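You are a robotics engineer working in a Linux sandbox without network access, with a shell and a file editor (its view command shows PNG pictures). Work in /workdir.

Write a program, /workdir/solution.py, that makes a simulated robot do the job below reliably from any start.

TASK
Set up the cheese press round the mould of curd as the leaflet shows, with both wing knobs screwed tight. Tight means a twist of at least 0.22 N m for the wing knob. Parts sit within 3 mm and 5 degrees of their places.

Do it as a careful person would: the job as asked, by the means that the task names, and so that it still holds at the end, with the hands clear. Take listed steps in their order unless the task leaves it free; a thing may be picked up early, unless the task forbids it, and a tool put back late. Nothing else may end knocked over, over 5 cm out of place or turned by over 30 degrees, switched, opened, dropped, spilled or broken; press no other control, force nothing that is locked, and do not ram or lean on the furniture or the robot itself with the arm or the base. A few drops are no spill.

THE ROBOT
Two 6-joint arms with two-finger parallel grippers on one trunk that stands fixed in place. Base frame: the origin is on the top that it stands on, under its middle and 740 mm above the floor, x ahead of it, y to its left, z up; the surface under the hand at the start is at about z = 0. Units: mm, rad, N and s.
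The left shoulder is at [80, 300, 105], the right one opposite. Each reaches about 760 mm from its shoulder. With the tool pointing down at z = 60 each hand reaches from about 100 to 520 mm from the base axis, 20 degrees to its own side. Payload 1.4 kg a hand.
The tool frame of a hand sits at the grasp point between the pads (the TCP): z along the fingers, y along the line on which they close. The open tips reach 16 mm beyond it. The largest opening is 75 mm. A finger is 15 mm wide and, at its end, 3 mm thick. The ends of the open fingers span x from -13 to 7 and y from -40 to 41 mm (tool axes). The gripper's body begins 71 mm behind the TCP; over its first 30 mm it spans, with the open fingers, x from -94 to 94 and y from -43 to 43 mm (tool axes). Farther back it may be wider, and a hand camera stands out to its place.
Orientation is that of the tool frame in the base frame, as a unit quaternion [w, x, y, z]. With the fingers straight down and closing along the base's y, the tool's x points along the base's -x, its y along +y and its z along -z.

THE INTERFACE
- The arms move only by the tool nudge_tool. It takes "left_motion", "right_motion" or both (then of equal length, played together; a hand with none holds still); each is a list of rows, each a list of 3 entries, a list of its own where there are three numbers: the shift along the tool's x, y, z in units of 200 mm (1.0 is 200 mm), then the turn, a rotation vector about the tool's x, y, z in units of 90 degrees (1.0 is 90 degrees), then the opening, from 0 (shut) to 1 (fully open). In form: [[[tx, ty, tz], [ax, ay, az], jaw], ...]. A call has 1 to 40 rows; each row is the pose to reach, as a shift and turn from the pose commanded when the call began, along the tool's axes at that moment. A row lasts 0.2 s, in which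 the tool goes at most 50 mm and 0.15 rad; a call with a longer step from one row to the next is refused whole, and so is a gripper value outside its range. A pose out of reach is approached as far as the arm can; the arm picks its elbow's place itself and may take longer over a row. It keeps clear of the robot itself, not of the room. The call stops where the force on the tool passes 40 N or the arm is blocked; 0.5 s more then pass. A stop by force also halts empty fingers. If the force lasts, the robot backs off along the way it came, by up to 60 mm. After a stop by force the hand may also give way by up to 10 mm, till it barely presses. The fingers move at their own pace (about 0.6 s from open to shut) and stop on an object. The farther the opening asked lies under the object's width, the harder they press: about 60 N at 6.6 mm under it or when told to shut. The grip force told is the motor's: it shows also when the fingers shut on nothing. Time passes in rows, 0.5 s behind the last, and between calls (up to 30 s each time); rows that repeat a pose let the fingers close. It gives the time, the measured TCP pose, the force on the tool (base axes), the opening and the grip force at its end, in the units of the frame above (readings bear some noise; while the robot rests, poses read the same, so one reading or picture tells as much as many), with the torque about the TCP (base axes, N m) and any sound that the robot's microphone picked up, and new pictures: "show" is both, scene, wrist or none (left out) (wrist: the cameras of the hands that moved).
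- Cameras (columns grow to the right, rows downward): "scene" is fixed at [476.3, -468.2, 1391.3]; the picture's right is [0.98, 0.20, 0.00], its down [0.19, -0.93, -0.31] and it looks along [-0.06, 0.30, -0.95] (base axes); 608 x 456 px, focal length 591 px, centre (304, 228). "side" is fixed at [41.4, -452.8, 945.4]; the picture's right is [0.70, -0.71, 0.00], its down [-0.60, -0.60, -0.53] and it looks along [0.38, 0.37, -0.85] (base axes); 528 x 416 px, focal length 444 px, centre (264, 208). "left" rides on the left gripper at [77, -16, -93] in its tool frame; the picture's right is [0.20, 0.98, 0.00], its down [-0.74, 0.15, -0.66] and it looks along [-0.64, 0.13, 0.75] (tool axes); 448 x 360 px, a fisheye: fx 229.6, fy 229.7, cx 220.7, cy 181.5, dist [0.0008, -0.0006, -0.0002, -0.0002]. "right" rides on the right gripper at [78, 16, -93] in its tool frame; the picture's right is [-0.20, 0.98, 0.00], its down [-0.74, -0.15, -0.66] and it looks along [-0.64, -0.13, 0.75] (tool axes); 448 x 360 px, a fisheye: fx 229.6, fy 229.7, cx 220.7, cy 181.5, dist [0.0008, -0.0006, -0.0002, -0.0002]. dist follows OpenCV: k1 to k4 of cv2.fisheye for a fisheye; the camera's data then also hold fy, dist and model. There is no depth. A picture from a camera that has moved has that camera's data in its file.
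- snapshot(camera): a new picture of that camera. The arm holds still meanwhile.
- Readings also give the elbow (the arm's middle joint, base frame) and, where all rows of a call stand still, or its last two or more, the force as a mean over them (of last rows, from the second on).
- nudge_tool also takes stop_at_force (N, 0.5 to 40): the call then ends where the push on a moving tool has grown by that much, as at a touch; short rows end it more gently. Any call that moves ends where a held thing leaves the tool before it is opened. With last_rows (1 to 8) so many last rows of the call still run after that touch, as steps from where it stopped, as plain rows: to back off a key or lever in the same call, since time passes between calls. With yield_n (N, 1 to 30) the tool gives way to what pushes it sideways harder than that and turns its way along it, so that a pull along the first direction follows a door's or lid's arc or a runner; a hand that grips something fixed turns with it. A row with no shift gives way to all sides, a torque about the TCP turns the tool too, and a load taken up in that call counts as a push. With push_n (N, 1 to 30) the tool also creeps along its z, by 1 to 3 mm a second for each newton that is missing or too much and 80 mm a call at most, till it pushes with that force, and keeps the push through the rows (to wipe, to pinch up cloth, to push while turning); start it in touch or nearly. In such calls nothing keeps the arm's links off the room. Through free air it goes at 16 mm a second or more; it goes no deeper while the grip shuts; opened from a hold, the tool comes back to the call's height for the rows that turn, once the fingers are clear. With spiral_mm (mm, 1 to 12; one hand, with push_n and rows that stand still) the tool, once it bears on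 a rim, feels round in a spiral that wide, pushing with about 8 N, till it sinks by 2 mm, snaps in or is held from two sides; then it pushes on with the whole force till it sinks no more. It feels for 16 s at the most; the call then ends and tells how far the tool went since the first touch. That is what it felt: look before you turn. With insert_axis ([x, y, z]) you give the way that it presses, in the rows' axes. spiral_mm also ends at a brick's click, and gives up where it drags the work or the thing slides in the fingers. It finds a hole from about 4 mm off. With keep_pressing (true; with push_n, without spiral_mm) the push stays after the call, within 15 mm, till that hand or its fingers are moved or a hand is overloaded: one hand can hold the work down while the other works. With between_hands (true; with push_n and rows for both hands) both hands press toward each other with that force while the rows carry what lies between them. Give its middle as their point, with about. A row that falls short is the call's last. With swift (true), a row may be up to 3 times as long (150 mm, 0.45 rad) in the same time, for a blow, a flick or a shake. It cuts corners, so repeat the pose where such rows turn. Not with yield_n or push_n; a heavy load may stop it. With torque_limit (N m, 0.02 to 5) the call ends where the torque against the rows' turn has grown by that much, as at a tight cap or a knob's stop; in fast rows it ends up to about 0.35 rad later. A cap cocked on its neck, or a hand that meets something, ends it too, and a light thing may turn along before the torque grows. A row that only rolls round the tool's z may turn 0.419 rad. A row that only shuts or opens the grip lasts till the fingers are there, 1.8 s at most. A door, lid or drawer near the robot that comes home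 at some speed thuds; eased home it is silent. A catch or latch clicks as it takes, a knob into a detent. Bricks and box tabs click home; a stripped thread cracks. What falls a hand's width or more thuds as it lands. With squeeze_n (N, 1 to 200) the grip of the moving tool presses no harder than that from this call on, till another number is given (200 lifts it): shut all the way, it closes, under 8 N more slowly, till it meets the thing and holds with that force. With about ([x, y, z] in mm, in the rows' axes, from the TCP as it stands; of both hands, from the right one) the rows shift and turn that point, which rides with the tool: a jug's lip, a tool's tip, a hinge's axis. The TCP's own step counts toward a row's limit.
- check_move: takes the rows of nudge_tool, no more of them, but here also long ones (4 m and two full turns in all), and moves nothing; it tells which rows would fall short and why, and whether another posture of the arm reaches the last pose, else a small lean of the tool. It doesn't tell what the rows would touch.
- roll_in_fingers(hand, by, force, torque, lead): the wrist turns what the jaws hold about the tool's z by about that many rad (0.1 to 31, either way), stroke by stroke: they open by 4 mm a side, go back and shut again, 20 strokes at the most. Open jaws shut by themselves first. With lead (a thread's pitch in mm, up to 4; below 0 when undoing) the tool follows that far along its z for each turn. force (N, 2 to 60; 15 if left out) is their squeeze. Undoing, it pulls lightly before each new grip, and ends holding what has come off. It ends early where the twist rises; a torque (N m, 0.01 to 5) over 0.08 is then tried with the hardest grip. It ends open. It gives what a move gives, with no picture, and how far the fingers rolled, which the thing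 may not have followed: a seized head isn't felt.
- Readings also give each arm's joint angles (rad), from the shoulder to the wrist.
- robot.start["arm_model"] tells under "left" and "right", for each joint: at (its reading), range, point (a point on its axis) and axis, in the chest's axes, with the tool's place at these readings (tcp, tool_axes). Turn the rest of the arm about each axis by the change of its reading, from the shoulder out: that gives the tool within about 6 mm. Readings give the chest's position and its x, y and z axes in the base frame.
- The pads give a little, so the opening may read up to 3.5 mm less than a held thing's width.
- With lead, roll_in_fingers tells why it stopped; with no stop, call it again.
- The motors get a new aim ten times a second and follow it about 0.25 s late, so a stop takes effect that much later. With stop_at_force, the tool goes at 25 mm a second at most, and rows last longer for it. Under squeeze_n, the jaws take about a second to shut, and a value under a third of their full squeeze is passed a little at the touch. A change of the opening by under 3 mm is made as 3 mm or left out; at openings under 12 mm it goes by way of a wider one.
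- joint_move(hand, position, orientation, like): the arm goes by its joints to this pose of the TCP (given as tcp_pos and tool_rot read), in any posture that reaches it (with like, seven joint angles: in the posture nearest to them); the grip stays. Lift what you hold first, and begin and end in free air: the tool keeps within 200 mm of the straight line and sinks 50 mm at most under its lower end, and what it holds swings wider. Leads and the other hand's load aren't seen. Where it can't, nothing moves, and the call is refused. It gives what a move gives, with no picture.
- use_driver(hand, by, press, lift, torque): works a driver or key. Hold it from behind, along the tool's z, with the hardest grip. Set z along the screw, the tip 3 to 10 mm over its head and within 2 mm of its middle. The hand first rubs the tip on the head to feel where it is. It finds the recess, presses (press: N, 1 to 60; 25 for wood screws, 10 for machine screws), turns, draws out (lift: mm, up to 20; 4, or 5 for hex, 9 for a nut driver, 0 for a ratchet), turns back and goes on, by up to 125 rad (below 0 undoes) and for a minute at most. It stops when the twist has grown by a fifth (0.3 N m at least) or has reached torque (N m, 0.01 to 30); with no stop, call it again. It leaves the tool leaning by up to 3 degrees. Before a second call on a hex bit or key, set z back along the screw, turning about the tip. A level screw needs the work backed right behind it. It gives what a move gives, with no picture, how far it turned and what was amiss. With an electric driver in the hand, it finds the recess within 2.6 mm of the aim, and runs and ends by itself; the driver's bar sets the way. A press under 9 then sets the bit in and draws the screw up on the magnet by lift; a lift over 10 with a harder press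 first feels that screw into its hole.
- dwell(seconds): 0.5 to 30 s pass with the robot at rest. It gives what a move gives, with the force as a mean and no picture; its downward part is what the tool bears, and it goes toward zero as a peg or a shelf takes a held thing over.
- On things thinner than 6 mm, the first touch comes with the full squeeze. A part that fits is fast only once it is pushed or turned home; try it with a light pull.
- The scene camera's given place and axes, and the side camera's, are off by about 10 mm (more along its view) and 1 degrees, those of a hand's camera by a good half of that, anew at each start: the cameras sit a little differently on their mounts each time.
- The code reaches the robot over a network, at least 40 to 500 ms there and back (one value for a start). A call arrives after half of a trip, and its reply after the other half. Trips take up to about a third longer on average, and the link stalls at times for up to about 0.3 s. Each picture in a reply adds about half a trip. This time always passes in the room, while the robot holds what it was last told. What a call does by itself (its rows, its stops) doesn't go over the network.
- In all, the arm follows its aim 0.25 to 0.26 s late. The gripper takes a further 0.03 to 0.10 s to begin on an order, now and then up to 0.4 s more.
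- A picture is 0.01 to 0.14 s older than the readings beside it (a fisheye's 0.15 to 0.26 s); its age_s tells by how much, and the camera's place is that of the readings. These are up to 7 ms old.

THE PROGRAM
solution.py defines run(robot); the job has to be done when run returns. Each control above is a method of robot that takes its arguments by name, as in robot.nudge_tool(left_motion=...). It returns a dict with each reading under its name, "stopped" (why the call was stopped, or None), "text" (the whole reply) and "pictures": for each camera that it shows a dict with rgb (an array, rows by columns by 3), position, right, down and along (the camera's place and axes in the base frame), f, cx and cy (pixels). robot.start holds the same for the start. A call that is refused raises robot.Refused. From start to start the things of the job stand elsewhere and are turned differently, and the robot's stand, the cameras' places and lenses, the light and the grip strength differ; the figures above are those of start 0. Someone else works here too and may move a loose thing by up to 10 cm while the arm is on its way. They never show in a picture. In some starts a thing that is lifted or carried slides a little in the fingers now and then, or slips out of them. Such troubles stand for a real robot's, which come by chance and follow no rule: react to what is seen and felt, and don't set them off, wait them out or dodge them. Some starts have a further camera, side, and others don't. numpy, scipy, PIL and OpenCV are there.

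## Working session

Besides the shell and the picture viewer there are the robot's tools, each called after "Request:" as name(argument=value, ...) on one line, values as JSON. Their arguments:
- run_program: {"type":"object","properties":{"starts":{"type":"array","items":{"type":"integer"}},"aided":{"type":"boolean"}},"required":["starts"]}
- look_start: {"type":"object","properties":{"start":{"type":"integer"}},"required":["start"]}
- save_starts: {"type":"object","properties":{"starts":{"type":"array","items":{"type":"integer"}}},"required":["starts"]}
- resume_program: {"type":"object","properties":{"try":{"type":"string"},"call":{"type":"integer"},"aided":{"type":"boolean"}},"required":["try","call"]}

Start 0 reads:
clock: 0.0
left_tcp_pos: [397.8, 292.4, 113.6]
left_tool_rot: [-0.004, -0.003, 1.0, -0.008]
left_contact_force: [0.2, 0.1, -0.4]
left_torque: [0.02, -0.02, 0.01]
left_finger_gap: 75.0
left_grip_force: 0.1
left_joint angles: [0.012, 0.438, 0.0, 1.337, 1.377, 1.553, 0.017]
left_elbow: [192.0, 298.1, 343.9]
right_tcp_pos: [398.4, -292.7, 121.3]
right_tool_rot: [-0.01, 0.003, 1.0, 0.008]
right_contact_force: [-0.1, 0.0, 0.0]
right_torque: [0.0, 0.0, 0.01]
right_finger_gap: 75.0
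right_grip_force: 0.1
right_joint angles: [0.01, 0.452, 0.0, 1.286, 1.421, 1.555, 0.017]
right_elbow: [195.0, -298.0, 343.1]
chest position: [-0.1, 0.1, 104.7]
chest axes: [[1.0, 0.0, 0.0], [0.0, 1.0, 0.0], [0.0, 0.0, 1.0]]
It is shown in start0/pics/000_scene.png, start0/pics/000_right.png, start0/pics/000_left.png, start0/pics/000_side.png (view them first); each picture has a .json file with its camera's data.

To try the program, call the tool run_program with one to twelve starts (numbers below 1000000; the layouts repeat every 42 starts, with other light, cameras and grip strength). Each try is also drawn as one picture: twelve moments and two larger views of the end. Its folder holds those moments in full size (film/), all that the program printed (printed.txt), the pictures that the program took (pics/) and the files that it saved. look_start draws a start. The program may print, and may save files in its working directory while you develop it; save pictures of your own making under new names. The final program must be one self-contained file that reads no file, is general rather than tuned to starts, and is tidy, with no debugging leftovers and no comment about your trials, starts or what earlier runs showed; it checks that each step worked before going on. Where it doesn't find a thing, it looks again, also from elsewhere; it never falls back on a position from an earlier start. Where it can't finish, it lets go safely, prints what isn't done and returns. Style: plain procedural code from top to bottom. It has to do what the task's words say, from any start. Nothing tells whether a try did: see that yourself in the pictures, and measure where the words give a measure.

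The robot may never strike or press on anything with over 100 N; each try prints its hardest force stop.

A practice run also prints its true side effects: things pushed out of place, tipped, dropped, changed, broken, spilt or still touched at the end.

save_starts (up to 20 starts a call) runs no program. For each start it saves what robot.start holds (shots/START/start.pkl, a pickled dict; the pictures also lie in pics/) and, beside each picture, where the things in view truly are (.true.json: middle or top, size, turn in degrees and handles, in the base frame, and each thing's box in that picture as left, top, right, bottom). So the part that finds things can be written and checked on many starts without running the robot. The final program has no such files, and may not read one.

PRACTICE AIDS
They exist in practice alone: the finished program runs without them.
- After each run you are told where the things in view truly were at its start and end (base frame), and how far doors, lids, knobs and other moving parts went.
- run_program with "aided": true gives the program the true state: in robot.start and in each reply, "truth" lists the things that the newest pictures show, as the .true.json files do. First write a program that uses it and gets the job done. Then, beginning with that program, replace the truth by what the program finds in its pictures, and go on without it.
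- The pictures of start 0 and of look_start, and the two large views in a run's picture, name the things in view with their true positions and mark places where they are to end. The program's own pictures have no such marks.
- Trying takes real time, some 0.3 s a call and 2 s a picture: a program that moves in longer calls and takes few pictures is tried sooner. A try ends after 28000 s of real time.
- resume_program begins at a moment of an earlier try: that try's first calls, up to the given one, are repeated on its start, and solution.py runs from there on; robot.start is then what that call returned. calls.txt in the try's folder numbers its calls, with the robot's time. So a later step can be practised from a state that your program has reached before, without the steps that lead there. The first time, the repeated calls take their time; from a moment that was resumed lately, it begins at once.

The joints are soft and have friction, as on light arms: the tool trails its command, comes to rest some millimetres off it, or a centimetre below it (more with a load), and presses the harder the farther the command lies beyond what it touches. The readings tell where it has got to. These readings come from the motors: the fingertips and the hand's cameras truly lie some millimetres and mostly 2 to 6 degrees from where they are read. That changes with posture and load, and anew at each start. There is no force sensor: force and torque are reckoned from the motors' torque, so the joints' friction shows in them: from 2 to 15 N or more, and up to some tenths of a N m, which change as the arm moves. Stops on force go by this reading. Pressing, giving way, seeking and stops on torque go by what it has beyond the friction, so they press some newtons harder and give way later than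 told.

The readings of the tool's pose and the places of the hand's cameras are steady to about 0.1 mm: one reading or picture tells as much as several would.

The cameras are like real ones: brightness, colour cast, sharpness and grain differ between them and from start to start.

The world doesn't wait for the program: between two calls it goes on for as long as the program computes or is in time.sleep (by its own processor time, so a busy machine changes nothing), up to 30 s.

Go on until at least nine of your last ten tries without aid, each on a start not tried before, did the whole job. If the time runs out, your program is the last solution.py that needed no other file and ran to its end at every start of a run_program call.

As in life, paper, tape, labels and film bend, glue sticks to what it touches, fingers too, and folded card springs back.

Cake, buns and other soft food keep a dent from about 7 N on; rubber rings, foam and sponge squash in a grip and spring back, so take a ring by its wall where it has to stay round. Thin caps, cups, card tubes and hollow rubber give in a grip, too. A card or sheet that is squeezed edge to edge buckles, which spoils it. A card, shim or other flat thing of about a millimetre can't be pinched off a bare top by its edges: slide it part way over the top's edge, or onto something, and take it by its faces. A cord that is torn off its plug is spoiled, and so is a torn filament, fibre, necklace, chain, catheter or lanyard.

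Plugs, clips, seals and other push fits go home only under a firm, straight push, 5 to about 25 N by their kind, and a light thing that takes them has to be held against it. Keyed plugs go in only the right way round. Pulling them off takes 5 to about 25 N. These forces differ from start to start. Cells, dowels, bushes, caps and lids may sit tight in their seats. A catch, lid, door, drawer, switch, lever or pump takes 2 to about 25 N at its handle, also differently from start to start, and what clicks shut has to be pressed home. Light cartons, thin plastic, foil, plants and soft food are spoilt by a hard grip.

```bash
cd /workdir; ls -laR . | head -50; cat start0/pics/*.json; nproc; python3 -c "import cv2, scipy, numpy; print(cv2.__version__, scipy.__version__, numpy.__version__)"
```

```text
.:
total 16
drwxr-xr-x  4 agent agent 4096 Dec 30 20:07 .
drwxr-xr-x 22 root  root  4096 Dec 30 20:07 ..
drwxr-xr-x  2 agent agent 4096 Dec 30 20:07 pics
drwxr-xr-x  3 agent agent 4096 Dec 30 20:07 start0

./pics:
total 8
drwxr-xr-x 2 agent agent 4096 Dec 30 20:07 .
drwxr-xr-x 4 agent agent 4096 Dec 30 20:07 ..

./start0:
total 12
drwxr-xr-x 3 agent agent 4096 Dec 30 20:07 .
drwxr-xr-x 4 agent agent 4096 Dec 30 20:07 ..
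drwxr-xr-x 2 agent agent 4096 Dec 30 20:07 pics

./start0/pics:
total 1260
drwxr-xr-x 2 agent agent   4096 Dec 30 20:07 .
drwxr-xr-x 3 agent agent   4096 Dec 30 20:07 ..
-rw-r--r-- 1 agent agent    274 Jan  1  1970 000_left.json
-rw-r--r-- 1 agent agent 219282 Jan  1  1970 000_left.png
-rw-r--r-- 1 agent agent    273 Jan  1  1970 000_right.json
-rw-r--r-- 1 agent agent 237801 Jan  1  1970 000_right.png
-rw-r--r-- 1 agent agent    196 Jan  1  1970 000_scene.json
-rw-r--r-- 1 agent agent 405192 Jan  1  1970 000_scene.png
-rw-r--r-- 1 agent agent    195 Jan  1  1970 000_side.json
-rw-r--r-- 1 agent agent 394306 Jan  1  1970 000_side.png
{"position": [322.3, 277.4, 208.0], "right": [-0.2102, 0.9776, -0.0128], "down": [0.7438, 0.1684, 0.6469], "along": [0.6346, 0.1265, -0.7624], "f": 229.6, "cx": 220.7, "cy": 181.5, "fy": 229.7, "dist": [0.0008, -0.0006, -0.0002, -0.0002], "model": "fisheye", "age_s": 0.169}{"position": [322.9, -277.3, 217.0], "right": [0.2087, 0.9779, 0.0135], "down": [0.75, -0.1689, 0.6396], "along": [0.6277, -0.1233, -0.7686], "f": 229.6, "cx": 220.7, "cy": 181.5, "fy": 229.7, "dist": [0.0008, -0.0006, -0.0002, -0.0002], "model": "fisheye", "age_s": 0.246}{"position": [476.3, -468.2, 1391.3], "right": [0.9799, 0.1997, 0.0], "down": [0.1899, -0.9319, -0.3089], "along": [-0.0617, 0.3027, -0.9511], "f": 591.4, "cx": 304.0, "cy": 228.0, "age_s": 0.124}{"position": [41.4, -452.8, 945.4], "right": [0.7049, -0.7093, 0.0], "down": [-0.6017, -0.5979, -0.5296], "along": [0.3757, 0.3733, -0.8482], "f": 443.6, "cx": 264.0, "cy": 208.0, "age_s": 0.107}2
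4.12.0 1.16.1 2.3.5
```

View /workdir/start0/pics/000_scene.png

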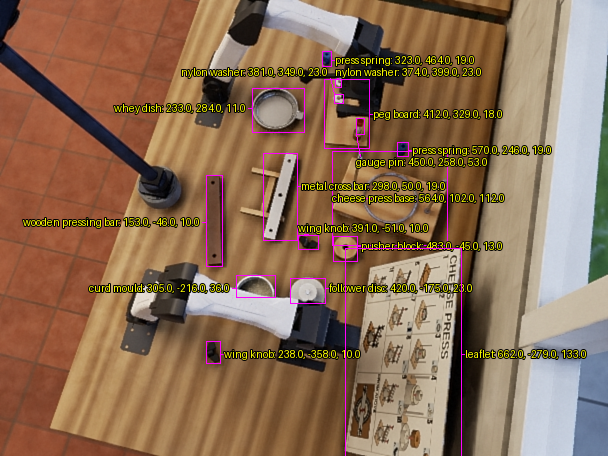

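View /workdir/start0/pics/000_side.png

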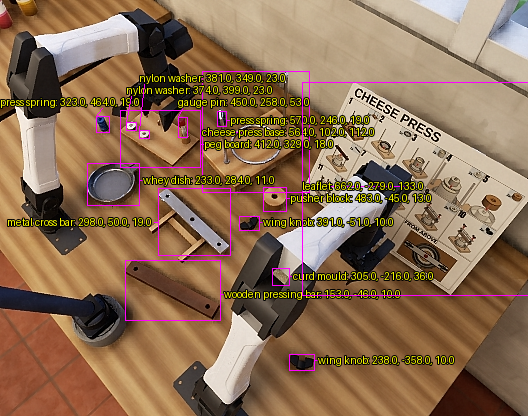

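View /workdir/start0/pics/000_left.png

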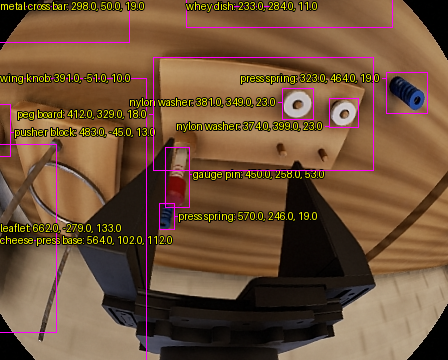

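View /workdir/start0/pics/000_right.png

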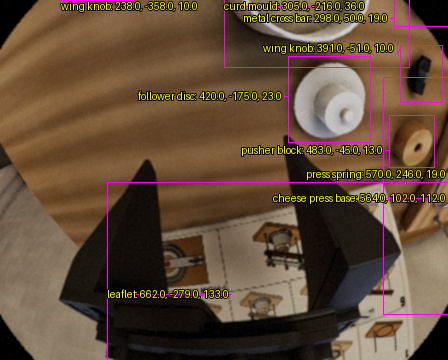

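Request:
save_starts(starts=[0,1,2,3,4,5,6,7,8,9,10,11,12,13,14,15,16,17,18,19])

```text
shots/0: start.pkl, pics/000_scene.true.json, pics/000_right.true.json, pics/000_left.true.json, pics/000_side.true.json
shots/1: start.pkl, pics/000_scene.true.json, pics/000_right.true.json, pics/000_left.true.json, pics/000_side.true.json
shots/2: start.pkl, pics/000_scene.true.json, pics/000_right.true.json, pics/000_left.true.json, pics/000_side.true.json
shots/3: start.pkl, pics/000_scene.true.json, pics/000_right.true.json, pics/000_left.true.json, pics/000_side.true.json
shots/4: start.pkl, pics/000_scene.true.json, pics/000_right.true.json, pics/000_left.true.json, pics/000_side.true.json
shots/5: start.pkl, pics/000_scene.true.json, pics/000_right.true.json, pics/000_left.true.json, pics/000_side.true.json
shots/6: start.pkl, pics/000_scene.true.json, pics/000_right.true.json, pics/000_left.true.json, pics/000_side.true.json
shots/7: start.pkl, pics/000_scene.true.json, pics/000_right.true.json, pics/000_left.true.json, pics/000_side.true.json
shots/8: start.pkl, pics/000_scene.true.json, pics/000_right.true.json, pics/000_left.true.json, pics/000_side.true.json
shots/9: start.pkl, pics/000_scene.true.json, pics/000_right.true.json, pics/000_left.true.json, pics/000_side.true.json
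shots/10: start.pkl, pics/000_scene.true.json, pics/000_right.true.json, pics/000_left.true.json, pics/000_side.true.json
shots/11: start.pkl, pics/000_scene.true.json, pics/000_right.true.json, pics/000_left.true.json, pics/000_side.true.json
shots/12: start.pkl, pics/000_scene.true.json, pics/000_right.true.json, pics/000_left.true.json, pics/000_side.true.json
shots/13: start.pkl, pics/000_scene.true.json, pics/000_right.true.json, pics/000_left.true.json, pics/000_side.true.json
shots/14: start.pkl, pics/000_scene.true.json, pics/000_right.true.json, pics/000_left.true.json, pics/000_side.true.json
shots/15: start.pkl, pics/000_scene.true.json, pics/000_right.true.json, pics/000_left.true.json, pics/000_side.true.json
shots/16: start.pkl, pics/000_scene.true.json, pics/000_right.true.json, pics/000_left.true.json, pics/000_side.true.json
shots/17: start.pkl, pics/000_scene.true.json, pics/000_right.true.json, pics/000_left.true.json, pics/000_side.true.json
start 18: the simulator could not run this start; take another
shots/19: start.pkl, pics/000_scene.true.json, pics/000_right.true.json, pics/000_left.true.json, pics/000_side.true.json
```

```bash
cd /workdir; ls shots/0 shots/0/pics; cat shots/0/pics/000_scene.true.json; python3 -c "
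import pickle
d=pickle.load(open('shots/0/start.pkl','rb'))
for k,v in d.items():
    if k=='pictures':
        for c,p in v.items(): print(c,{a:(b if a!='rgb' else b.shape) for a,b in p.items()})
    else: print(k,':',v)
"
```

```text
shots/0:
pics
start.pkl

shots/0/pics:
000_left.json
000_left.png
000_left.true.json
000_right.json
000_right.png
000_right.true.json
000_scene.json
000_scene.png
000_scene.true.json
000_side.json
000_side.png
000_side.true.json
{"time_s": 0.0, "things": [{"name": "cheese press base", "centre": [564.0, 102.0, 112.0], "size": [250.0, 150.0, 224.0], "yaw": -7.0, "tilt": 0, "foot_top_z": [0.0, 224.0], "box": [332, 151, 447, 245]}, {"name": "whey dish", "centre": [233.0, 284.0, 11.0], "size": [120.0, 136.0, 21.0], "yaw": 85.0, "tilt": 0, "foot_top_z": [0.0, 21.0], "box": [252, 88, 304, 132]}, {"name": "curd mould", "centre": [305.0, -216.0, 36.0], "size": [90.0, 90.0, 72.0], "yaw": -74.0, "tilt": 0, "foot_top_z": [0.0, 72.0], "box": [236, 275, 275, 297]}, {"name": "follower disc", "centre": [420.0, -175.0, 23.0], "size": [82.0, 82.0, 45.0], "yaw": -90.0, "tilt": 0, "foot_top_z": [0.0, 45.0], "box": [290, 278, 325, 303]}, {"name": "pusher block", "centre": [483.0, -45.0, 13.0], "size": [56.0, 56.0, 26.0], "yaw": 150.0, "tilt": 0, "foot_top_z": [0.0, 26.0], "box": [333, 236, 357, 261]}, {"name": "wooden pressing bar", "centre": [153.0, -46.0, 10.0], "size": [230.0, 32.0, 19.0], "yaw": -73.0, "tilt": 0, "foot_top_z": [0.0, 19.0], "box": [206, 175, 222, 266]}, {"name": "gauge pin", "centre": [450.0, 258.0, 53.0], "size": [18.0, 18.0, 86.0], "yaw": -82.0, "tilt": 0, "foot_top_z": [10.0, 96.0], "box": [356, 118, 364, 134]}, {"name": "press spring", "centre": [570.0, 246.0, 19.0], "size": [22.0, 22.0, 38.0], "yaw": -157.0, "tilt": 0, "foot_top_z": [0.0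, 38.0], "box": [397, 142, 408, 156]}, {"name": "press spring", "centre": [323.0, 464.0, 19.0], "size": [22.0, 22.0, 38.0], "yaw": 0.0, "tilt": 0, "foot_top_z": [0.0, 38.0], "box": [322, 51, 331, 66]}, {"name": "metal cross bar", "centre": [298.0, 50.0, 19.0], "size": [230.0, 28.0, 10.0], "yaw": -90.0, "tilt": 0, "foot_top_z": [14.0, 24.0], "box": [263, 153, 297, 240]}, {"name": "nylon washer", "centre": [374.0, 399.0, 23.0], "size": [26.0, 26.0, 5.0], "yaw": -82.0, "tilt": 0, "foot_top_z": [20.0, 25.0], "box": [335, 79, 341, 87]}, {"name": "nylon washer", "centre": [381.0, 349.0, 23.0], "size": [26.0, 26.0, 5.0], "yaw": -82.0, "tilt": 0, "foot_top_z": [20.0, 25.0], "box": [334, 94, 343, 103]}, {"name": "wing knob", "centre": [238.0, -358.0, 10.0], "size": [48.0, 19.0, 24.0], "yaw": 123.0, "tilt": 90, "foot_top_z": [0.0, 19.0], "box": [206, 341, 220, 363]}, {"name": "wing knob", "centre": [391.0, -51.0, 10.0], "size": [48.0, 19.0, 24.0], "yaw": 167.0, "tilt": 90, "foot_top_z": [0.0, 19.0], "box": [298, 235, 318, 249]}, {"name": "peg board", "centre": [412.0, 329.0, 18.0], "size": [200.0, 110.0, 35.0], "yaw": -82.0, "tilt": 0, "foot_top_z": [0.0, 35.0], "box": [324, 79, 369, 148]}, {"name": "leaflet", "centre": [662.0, -279.0, 133.0], "size": [420.0, 193.0, 265.0], "yaw": -86.0, "tilt": 0, "foot_top_z": [0.0, 265.0], "box": [345, 248, 461, 456]}]}stopped : None
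text : clock: 0.0
left_tcp_pos: [397.8, 292.4, 113.6]
left_tool_rot: [-0.004, -0.003, 1.0, -0.008]
left_contact_force: [0.2, 0.1, -0.4]
left_torque: [0.02, -0.02, 0.01]
left_finger_gap: 75.0
left_grip_force: 0.1
left_joint angles: [0.012, 0.438, 0.0, 1.337, 1.377, 1.553, 0.017]
left_elbow: [192.0, 298.1, 343.9]
right_tcp_pos: [398.4, -292.7, 121.3]
right_tool_rot: [-0.01, 0.003, 1.0, 0.008]
right_contact_force: [-0.1, 0.0, 0.0]
right_torque: [0.0, 0.0, 0.01]
right_finger_gap: 75.0
right_grip_force: 0.1
right_joint angles: [0.01, 0.452, 0.0, 1.286, 1.421, 1.555, 0.017]
right_elbow: [195.0, -298.0, 343.1]
chest position: [-0.1, 0.1, 104.7]
chest axes: [[1.0, 0.0, 0.0], [0.0, 1.0, 0.0], [0.0, 0.0, 1.0]]
clock : 0.0
left_tcp_pos : [397.8, 292.4, 113.6]
left_tool_rot : [-0.004, -0.003, 1.0, -0.008]
left_contact_force : [0.2, 0.1, -0.4]
left_torque : [0.02, -0.02, 0.01]
left_finger_gap : 75.0
left_grip_force : 0.1
left_joint angles : [0.012, 0.438, 0.0, 1.337, 1.377, 1.553, 0.017]
left_elbow : [192.0, 298.1, 343.9]
right_tcp_pos : [398.4, -292.7, 121.3]
right_tool_rot : [-0.01, 0.003, 1.0, 0.008]
right_contact_force : [-0.1, 0.0, 0.0]
right_torque : [0.0, 0.0, 0.01]
right_finger_gap : 75.0
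right_grip_force : 0.1
right_joint angles : [0.01, 0.452, 0.0, 1.286, 1.421, 1.555, 0.017]
right_elbow : [195.0, -298.0, 343.1]
chest position : [-0.1, 0.1, 104.7]
chest axes : [[1.0, 0.0, 0.0], [0.0, 1.0, 0.0], [0.0, 0.0, 1.0]]
scene {'position': array([ 476.3, -468.2, 1391.3]), 'right': array([0.9799, 0.1997, 0.    ]), 'down': array([ 0.1899, -0.9319, -0.3089]), 'along': array([-0.0617,  0.3027, -0.9511]), 'f': 591.4, 'cx': 304.0, 'cy': 228.0, 'age_s': 0.124, 'rgb': (456, 608, 3)}
right {'position': array([ 322.9, -277.3,  217. ]), 'right': array([0.2087, 0.9779, 0.0135]), 'down': array([ 0.75  , -0.1689,  0.6396]), 'along': array([ 0.6277, -0.1233, -0.7686]), 'f': 229.6, 'cx': 220.7, 'cy': 181.5, 'fy': 229.7, 'dist': array([ 0.0008, -0.0006, -0.0002, -0.0002]), 'model': 'fisheye', 'age_s': 0.246, 'rgb': (360, 448, 3)}
left {'position': array([322.3, 277.4, 208. ]), 'right': array([-0.2102,  0.9776, -0.0128]), 'down': array([0.7438, 0.1684, 0.6469]), 'along': array([ 0.6346,  0.1265, -0.7624]), 'f': 229.6, 'cx': 220.7, 'cy': 181.5, 'fy': 229.7, 'dist': array([ 0.0008, -0.0006, -0.0002, -0.0002]), 'model': 'fisheye', 'age_s': 0.169, 'rgb': (360, 448, 3)}
side {'position': array([  41.4, -452.8,  945.4]), 'right': array([ 0.7049, -0.7093,  0.    ]), 'down': array([-0.6017, -0.5979, -0.5296]), 'along': array([ 0.3757,  0.3733, -0.8482]), 'f': 443.6, 'cx': 264.0, 'cy': 208.0, 'age_s': 0.107, 'rgb': (416, 528, 3)}
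arm_model : {'left': {'at': [0.01152, 0.4379, 0.0, 1.3364, 1.37637, 1.55404, 0.0178], 'range': [[-2.58309, 3.01942], [-1.53589, 2.05949], [0.0, 0.0], [0.03491, 3.05433], [-1.53589, 1.53589], [0.03491, 3.10669], [-2.05949, 2.05949]], 'point': [[60.0, 300.0, -40.9], [80.0, 299.7, 0.0], [80.0, 299.7, 0.0], [191.9, 298.5, 239.1], [444.0, 295.5, 248.3], [482.8, 295.1, 174.0], [443.0, 295.0, 139.1]], 'axis': [[0.0, 0.0, -1.0], [0.0115, 0.9999, 0.0], [0.0, 0.0, 0.0], [0.0115, 0.9999, 0.0], [0.0115, 0.9999, 0.0], [0.9999, -0.0115, -0.0091], [0.0093, 0.0167, 0.9998]], 'slides': [False, False, False, False, False, False, False], 'tcp': [397.8, 292.5, 8.5], 'tool_axes': [[-0.9999, -0.0063, 0.0094], [-0.0064, 0.9998, -0.0166], [-0.0093, -0.0167, -0.9998]]}, 'right': {'at': [0.01117, 0.45169, 0.0, 1.28683, 1.4214, 1.55439, 0.01798], 'range': [[-2.58309, 3.01942], [-1.53589, 2.05949], [0.0, 0.0], [0.03491, 3.05433], [-1.53589, 1.53589], [0.03491, 3.10669], [-2.05949, 2.05949]], 'point': [[60.0, -300.0, -40.9], [80.0, -299.8, 0.0], [80.0, -299.8, 0.0], [195.2, -298.5, 237.6], [446.8, -295.6, 255.8], [484.9, -295.2, 181.1], [444.8, -295.1, 146.5]], 'axis': [[0.0, 0.0, 1.0], [-0.0112, 0.9999, 0.0], [0.0, 0.0, 0.0], [-0.0112, 0.9999, 0.0], [-0.0112, 0.9999, 0.0], [-0.9998, -0.0112, 0.0184], [-0.0186, 0.0162, -0.9997]], 'slides': [False, False, False, False, False, False, False], 'tcp': [398.4, -292.7, 16.4], 'tool_axes': [[-0.9998, 0.0068, 0.0187], [0.0071, 0.9998, 0.0161], [-0.0186, 0.0162, -0.9997]]}}
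```

```bash
cd /workdir; mkdir -p v; cat > up.py <<'E'
import sys,cv2
# up.py src dst scale [x0 y0 x1 y1]
im=cv2.imread(sys.argv[1]); s=float(sys.argv[3])
if len(sys.argv)>4:
    x0,y0,x1,y1=map(int,sys.argv[4:8]); im=im[y0:y1,x0:x1]
cv2.imwrite(sys.argv[2],cv2.resize(im,None,fx=s,fy=s,interpolation=cv2.INTER_CUBIC))
E
python3 up.py shots/0/pics/000_scene.png v/a.png 3 100 0 520 456
python3 up.py shots/0/pics/000_side.png v/b.png 5 290 70 528 310
python3 - <<'E'
import cv2,numpy as np
ims=[cv2.imread(f'/workdir/shots/{i}/pics/000_scene.png') for i in [1,2,3,4,5,6]]
ims=[cv2.resize(i,(608,456)) for i in ims]
cv2.imwrite('/workdir/v/c.png',np.vstack([np.hstack(ims[:3]),np.hstack(ims[3:])]))
E
```

```text
(no output)
```

View /workdir/v/a.png

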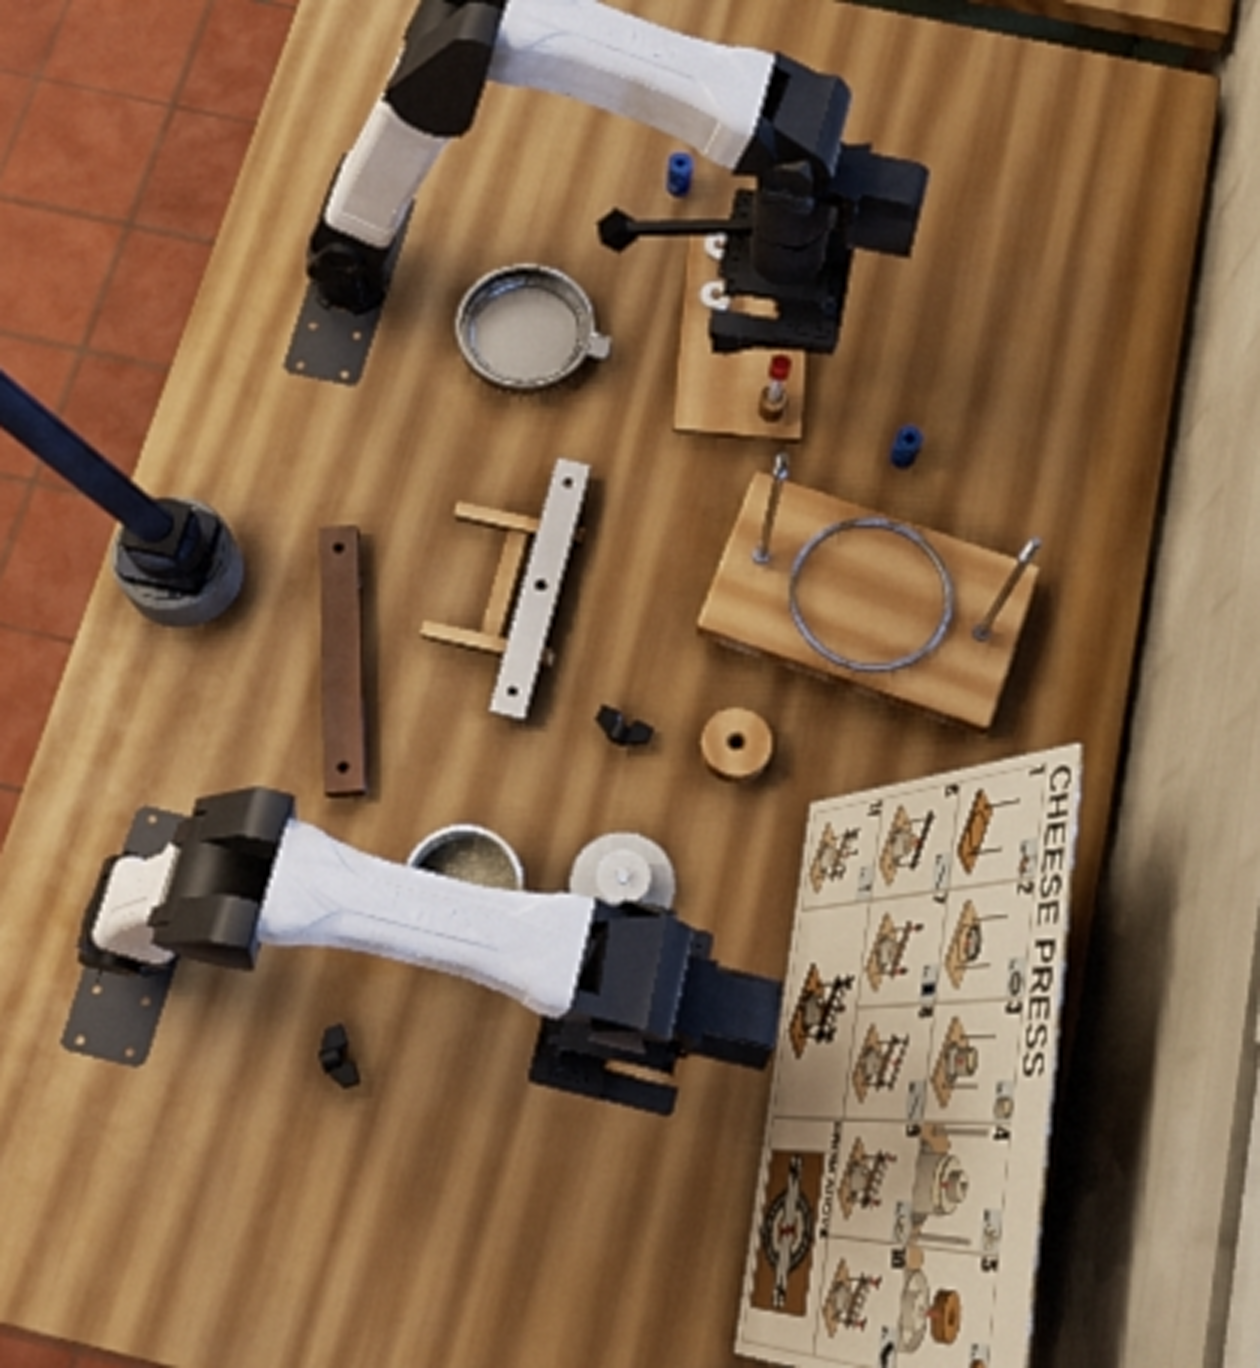

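View /workdir/v/b.png

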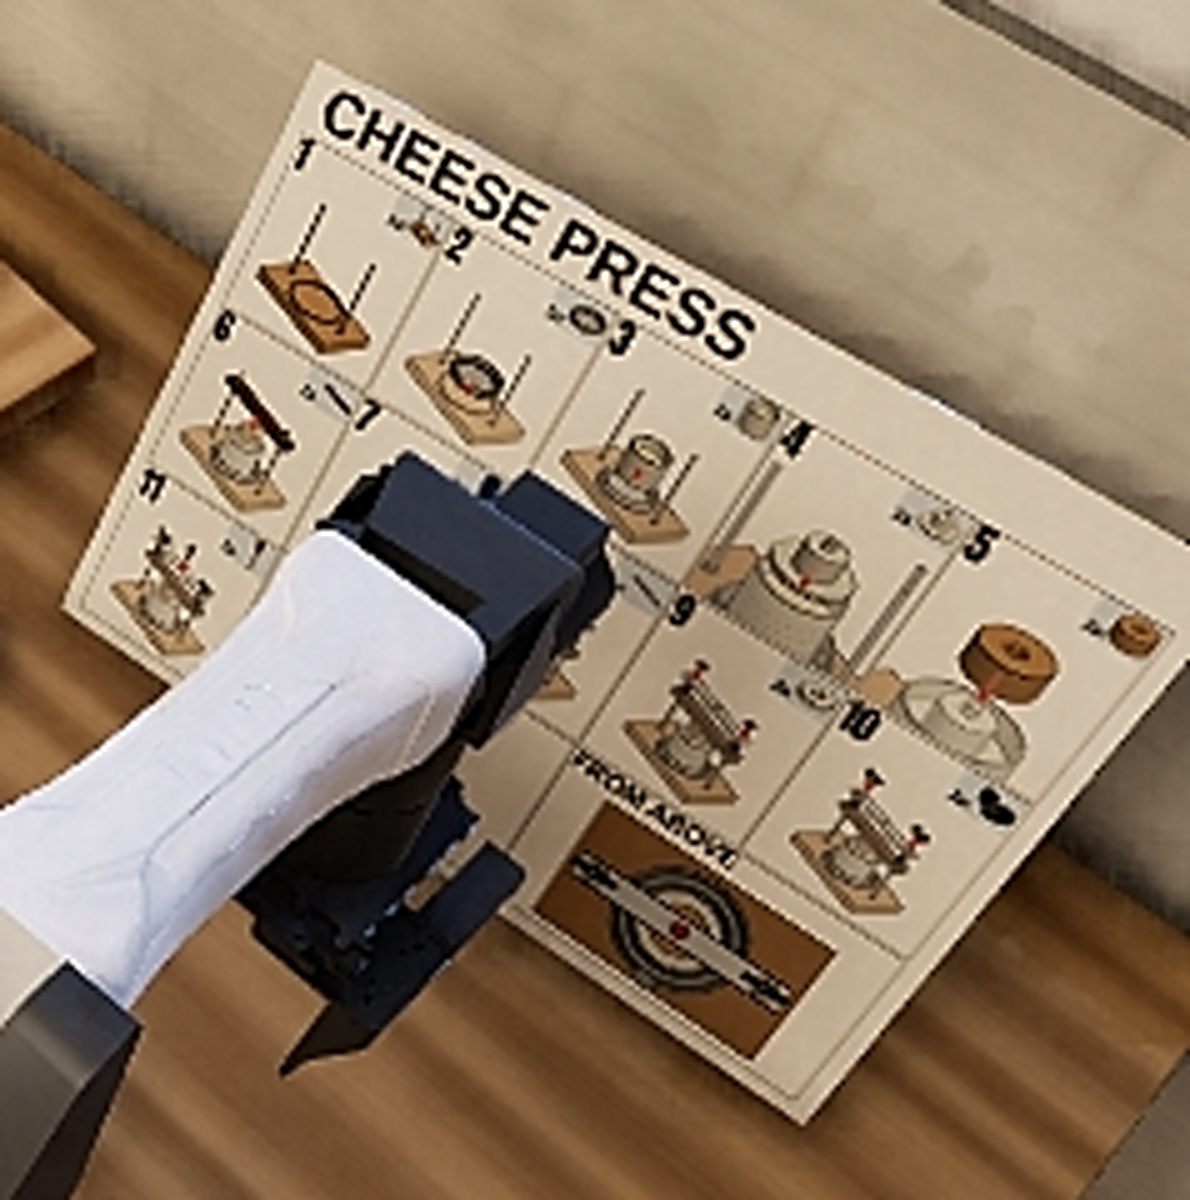

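View /workdir/v/c.png

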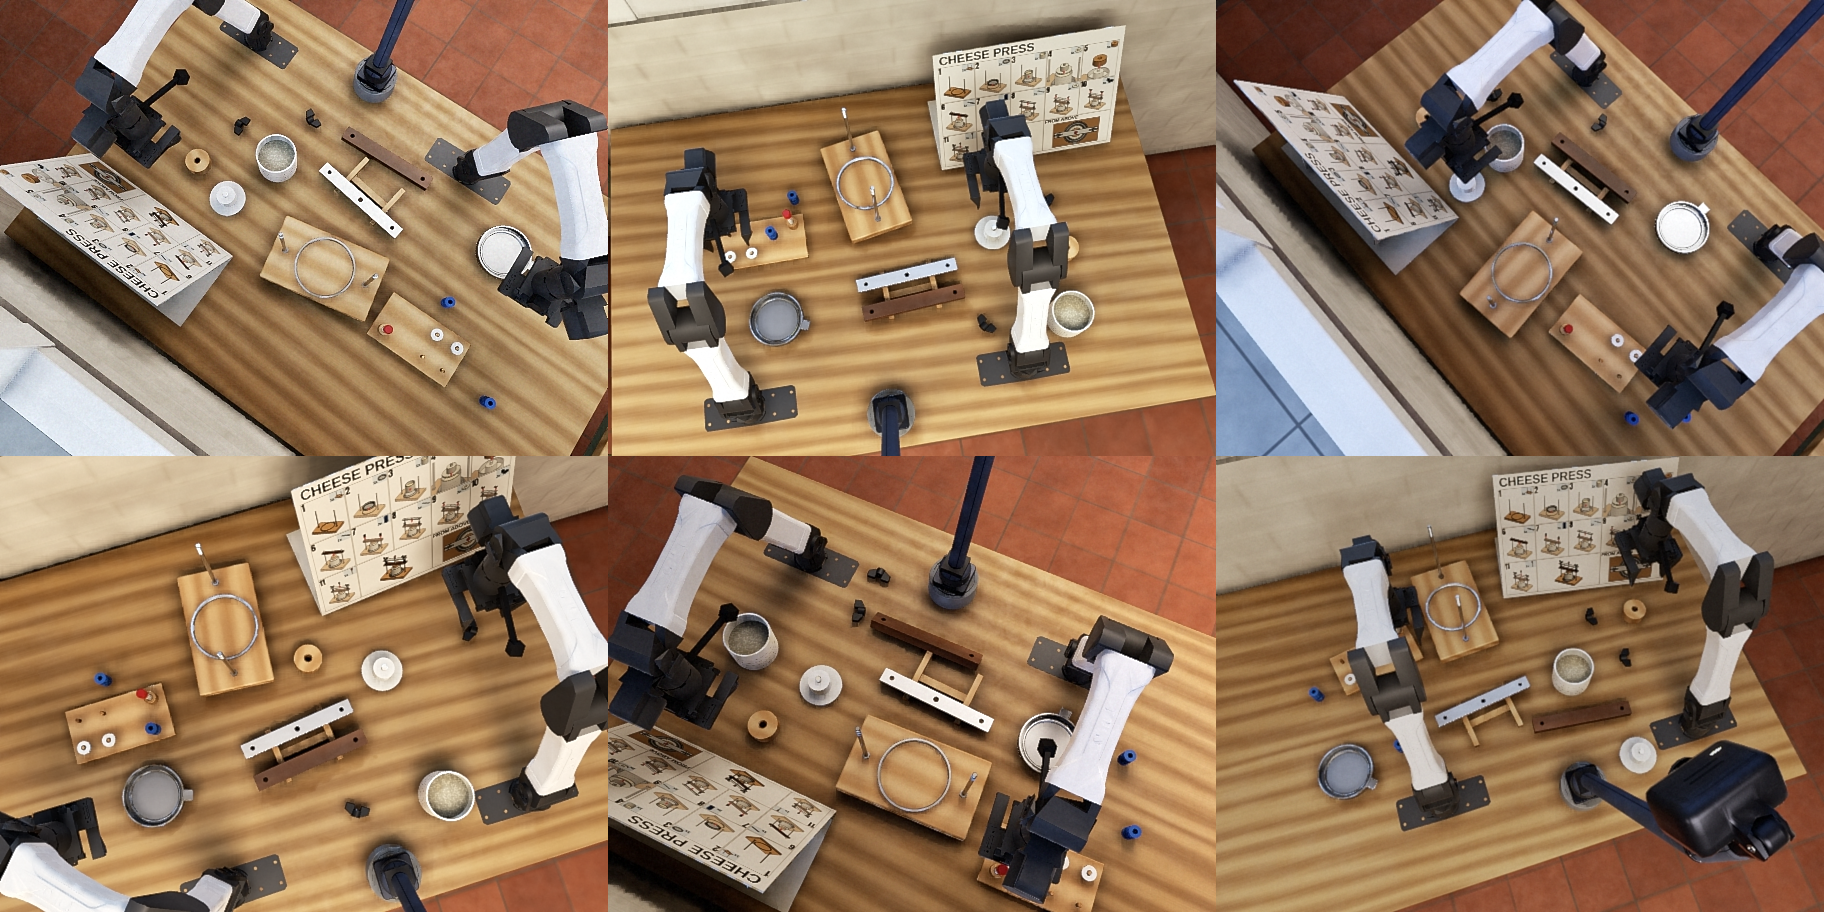

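Request:
save_starts(starts=[20,21,22,23,24,25,26,27,28,29,30,31,32,33,34,35,36,37,38,39])

```text
start 20: the simulator could not run this start; take another
shots/21: start.pkl, pics/000_scene.true.json, pics/000_right.true.json, pics/000_left.true.json, pics/000_side.true.json
shots/22: start.pkl, pics/000_scene.true.json, pics/000_right.true.json, pics/000_left.true.json, pics/000_side.true.json
shots/23: start.pkl, pics/000_scene.true.json, pics/000_right.true.json, pics/000_left.true.json, pics/000_side.true.json
shots/24: start.pkl, pics/000_scene.true.json, pics/000_right.true.json, pics/000_left.true.json, pics/000_side.true.json
shots/25: start.pkl, pics/000_scene.true.json, pics/000_right.true.json, pics/000_left.true.json, pics/000_side.true.json
shots/26: start.pkl, pics/000_scene.true.json, pics/000_right.true.json, pics/000_left.true.json, pics/000_side.true.json
shots/27: start.pkl, pics/000_scene.true.json, pics/000_right.true.json, pics/000_left.true.json, pics/000_side.true.json
shots/28: start.pkl, pics/000_scene.true.json, pics/000_right.true.json, pics/000_left.true.json, pics/000_side.true.json
shots/29: start.pkl, pics/000_scene.true.json, pics/000_right.true.json, pics/000_left.true.json, pics/000_side.true.json
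shots/30: start.pkl, pics/000_scene.true.json, pics/000_right.true.json, pics/000_left.true.json, pics/000_side.true.json
start 31: the simulator could not run this start; take another
shots/32: start.pkl, pics/000_scene.true.json, pics/000_right.true.json, pics/000_left.true.json, pics/000_side.true.json
shots/33: start.pkl, pics/000_scene.true.json, pics/000_right.true.json, pics/000_left.true.json, pics/000_side.true.json
shots/34: start.pkl, pics/000_scene.true.json, pics/000_right.true.json, pics/000_left.true.json, pics/000_side.true.json
shots/35: start.pkl, pics/000_scene.true.json, pics/000_right.true.json, pics/000_left.true.json, pics/000_side.true.json
shots/36: start.pkl, pics/000_scene.true.json, pics/000_right.true.json, pics/000_left.true.json, pics/000_side.true.json
shots/37: start.pkl, pics/000_scene.true.json, pics/000_right.true.json, pics/000_left.true.json, pics/000_side.true.json
shots/38: start.pkl, pics/000_scene.true.json, pics/000_right.true.json, pics/000_left.true.json, pics/000_side.true.json
shots/39: start.pkl, pics/000_scene.true.json, pics/000_right.true.json, pics/000_left.true.json, pics/000_side.true.json
```

Request:
save_starts(starts=[40,41,42,43,44,60])

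```text
shots/40: start.pkl, pics/000_scene.true.json, pics/000_right.true.json, pics/000_left.true.json, pics/000_side.true.json
shots/41: start.pkl, pics/000_scene.true.json, pics/000_right.true.json, pics/000_left.true.json, pics/000_side.true.json
shots/42: start.pkl, pics/000_scene.true.json, pics/000_right.true.json, pics/000_left.true.json, pics/000_side.true.json
shots/43: start.pkl, pics/000_scene.true.json, pics/000_right.true.json, pics/000_left.true.json, pics/000_side.true.json
shots/44: start.pkl, pics/000_scene.true.json, pics/000_right.true.json, pics/000_left.true.json, pics/000_side.true.json
shots/60: start.pkl, pics/000_scene.true.json, pics/000_right.true.json, pics/000_left.true.json, pics/000_side.true.json
```

Request:
look_start(start=4)

```text
clock: 0.0
left_tcp_pos: [203.9, 517.4, 113.5]
left_tool_rot: [-0.008, -0.008, 1.0, -0.002]
left_contact_force: [-0.7, 0.4, 0.6]
left_torque: [0.01, 0.0, 0.01]
left_finger_gap: 74.9
left_grip_force: 0.1
left_joint angles: [-0.855, 0.073, 0.0, 1.798, 1.285, 1.58, -0.84]
left_elbow: [86.0, 330.0, 368.0]
right_tcp_pos: [398.7, -294.2, 122.0]
right_tool_rot: [-0.008, 0.004, 1.0, 0.006]
right_contact_force: [0.4, -0.5, -1.0]
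right_torque: [-0.02, -0.01, 0.01]
right_finger_gap: 74.9
right_grip_force: 0.1
right_joint angles: [0.009, 0.45, 0.0, 1.286, 1.421, 1.559, 0.017]
right_elbow: [195.2, -299.0, 343.2]
chest position: [0.0, -0.0, 105.0]
chest axes: [[1.0, 0.0, 0.0], [0.0, 1.0, 0.0], [0.0, 0.0, 1.0]]
pictures: runs/004_start4/pics/000_scene.png, runs/004_start4/pics/000_right.png, runs/004_start4/pics/000_left.png, runs/004_start4/pics/000_side.png
```

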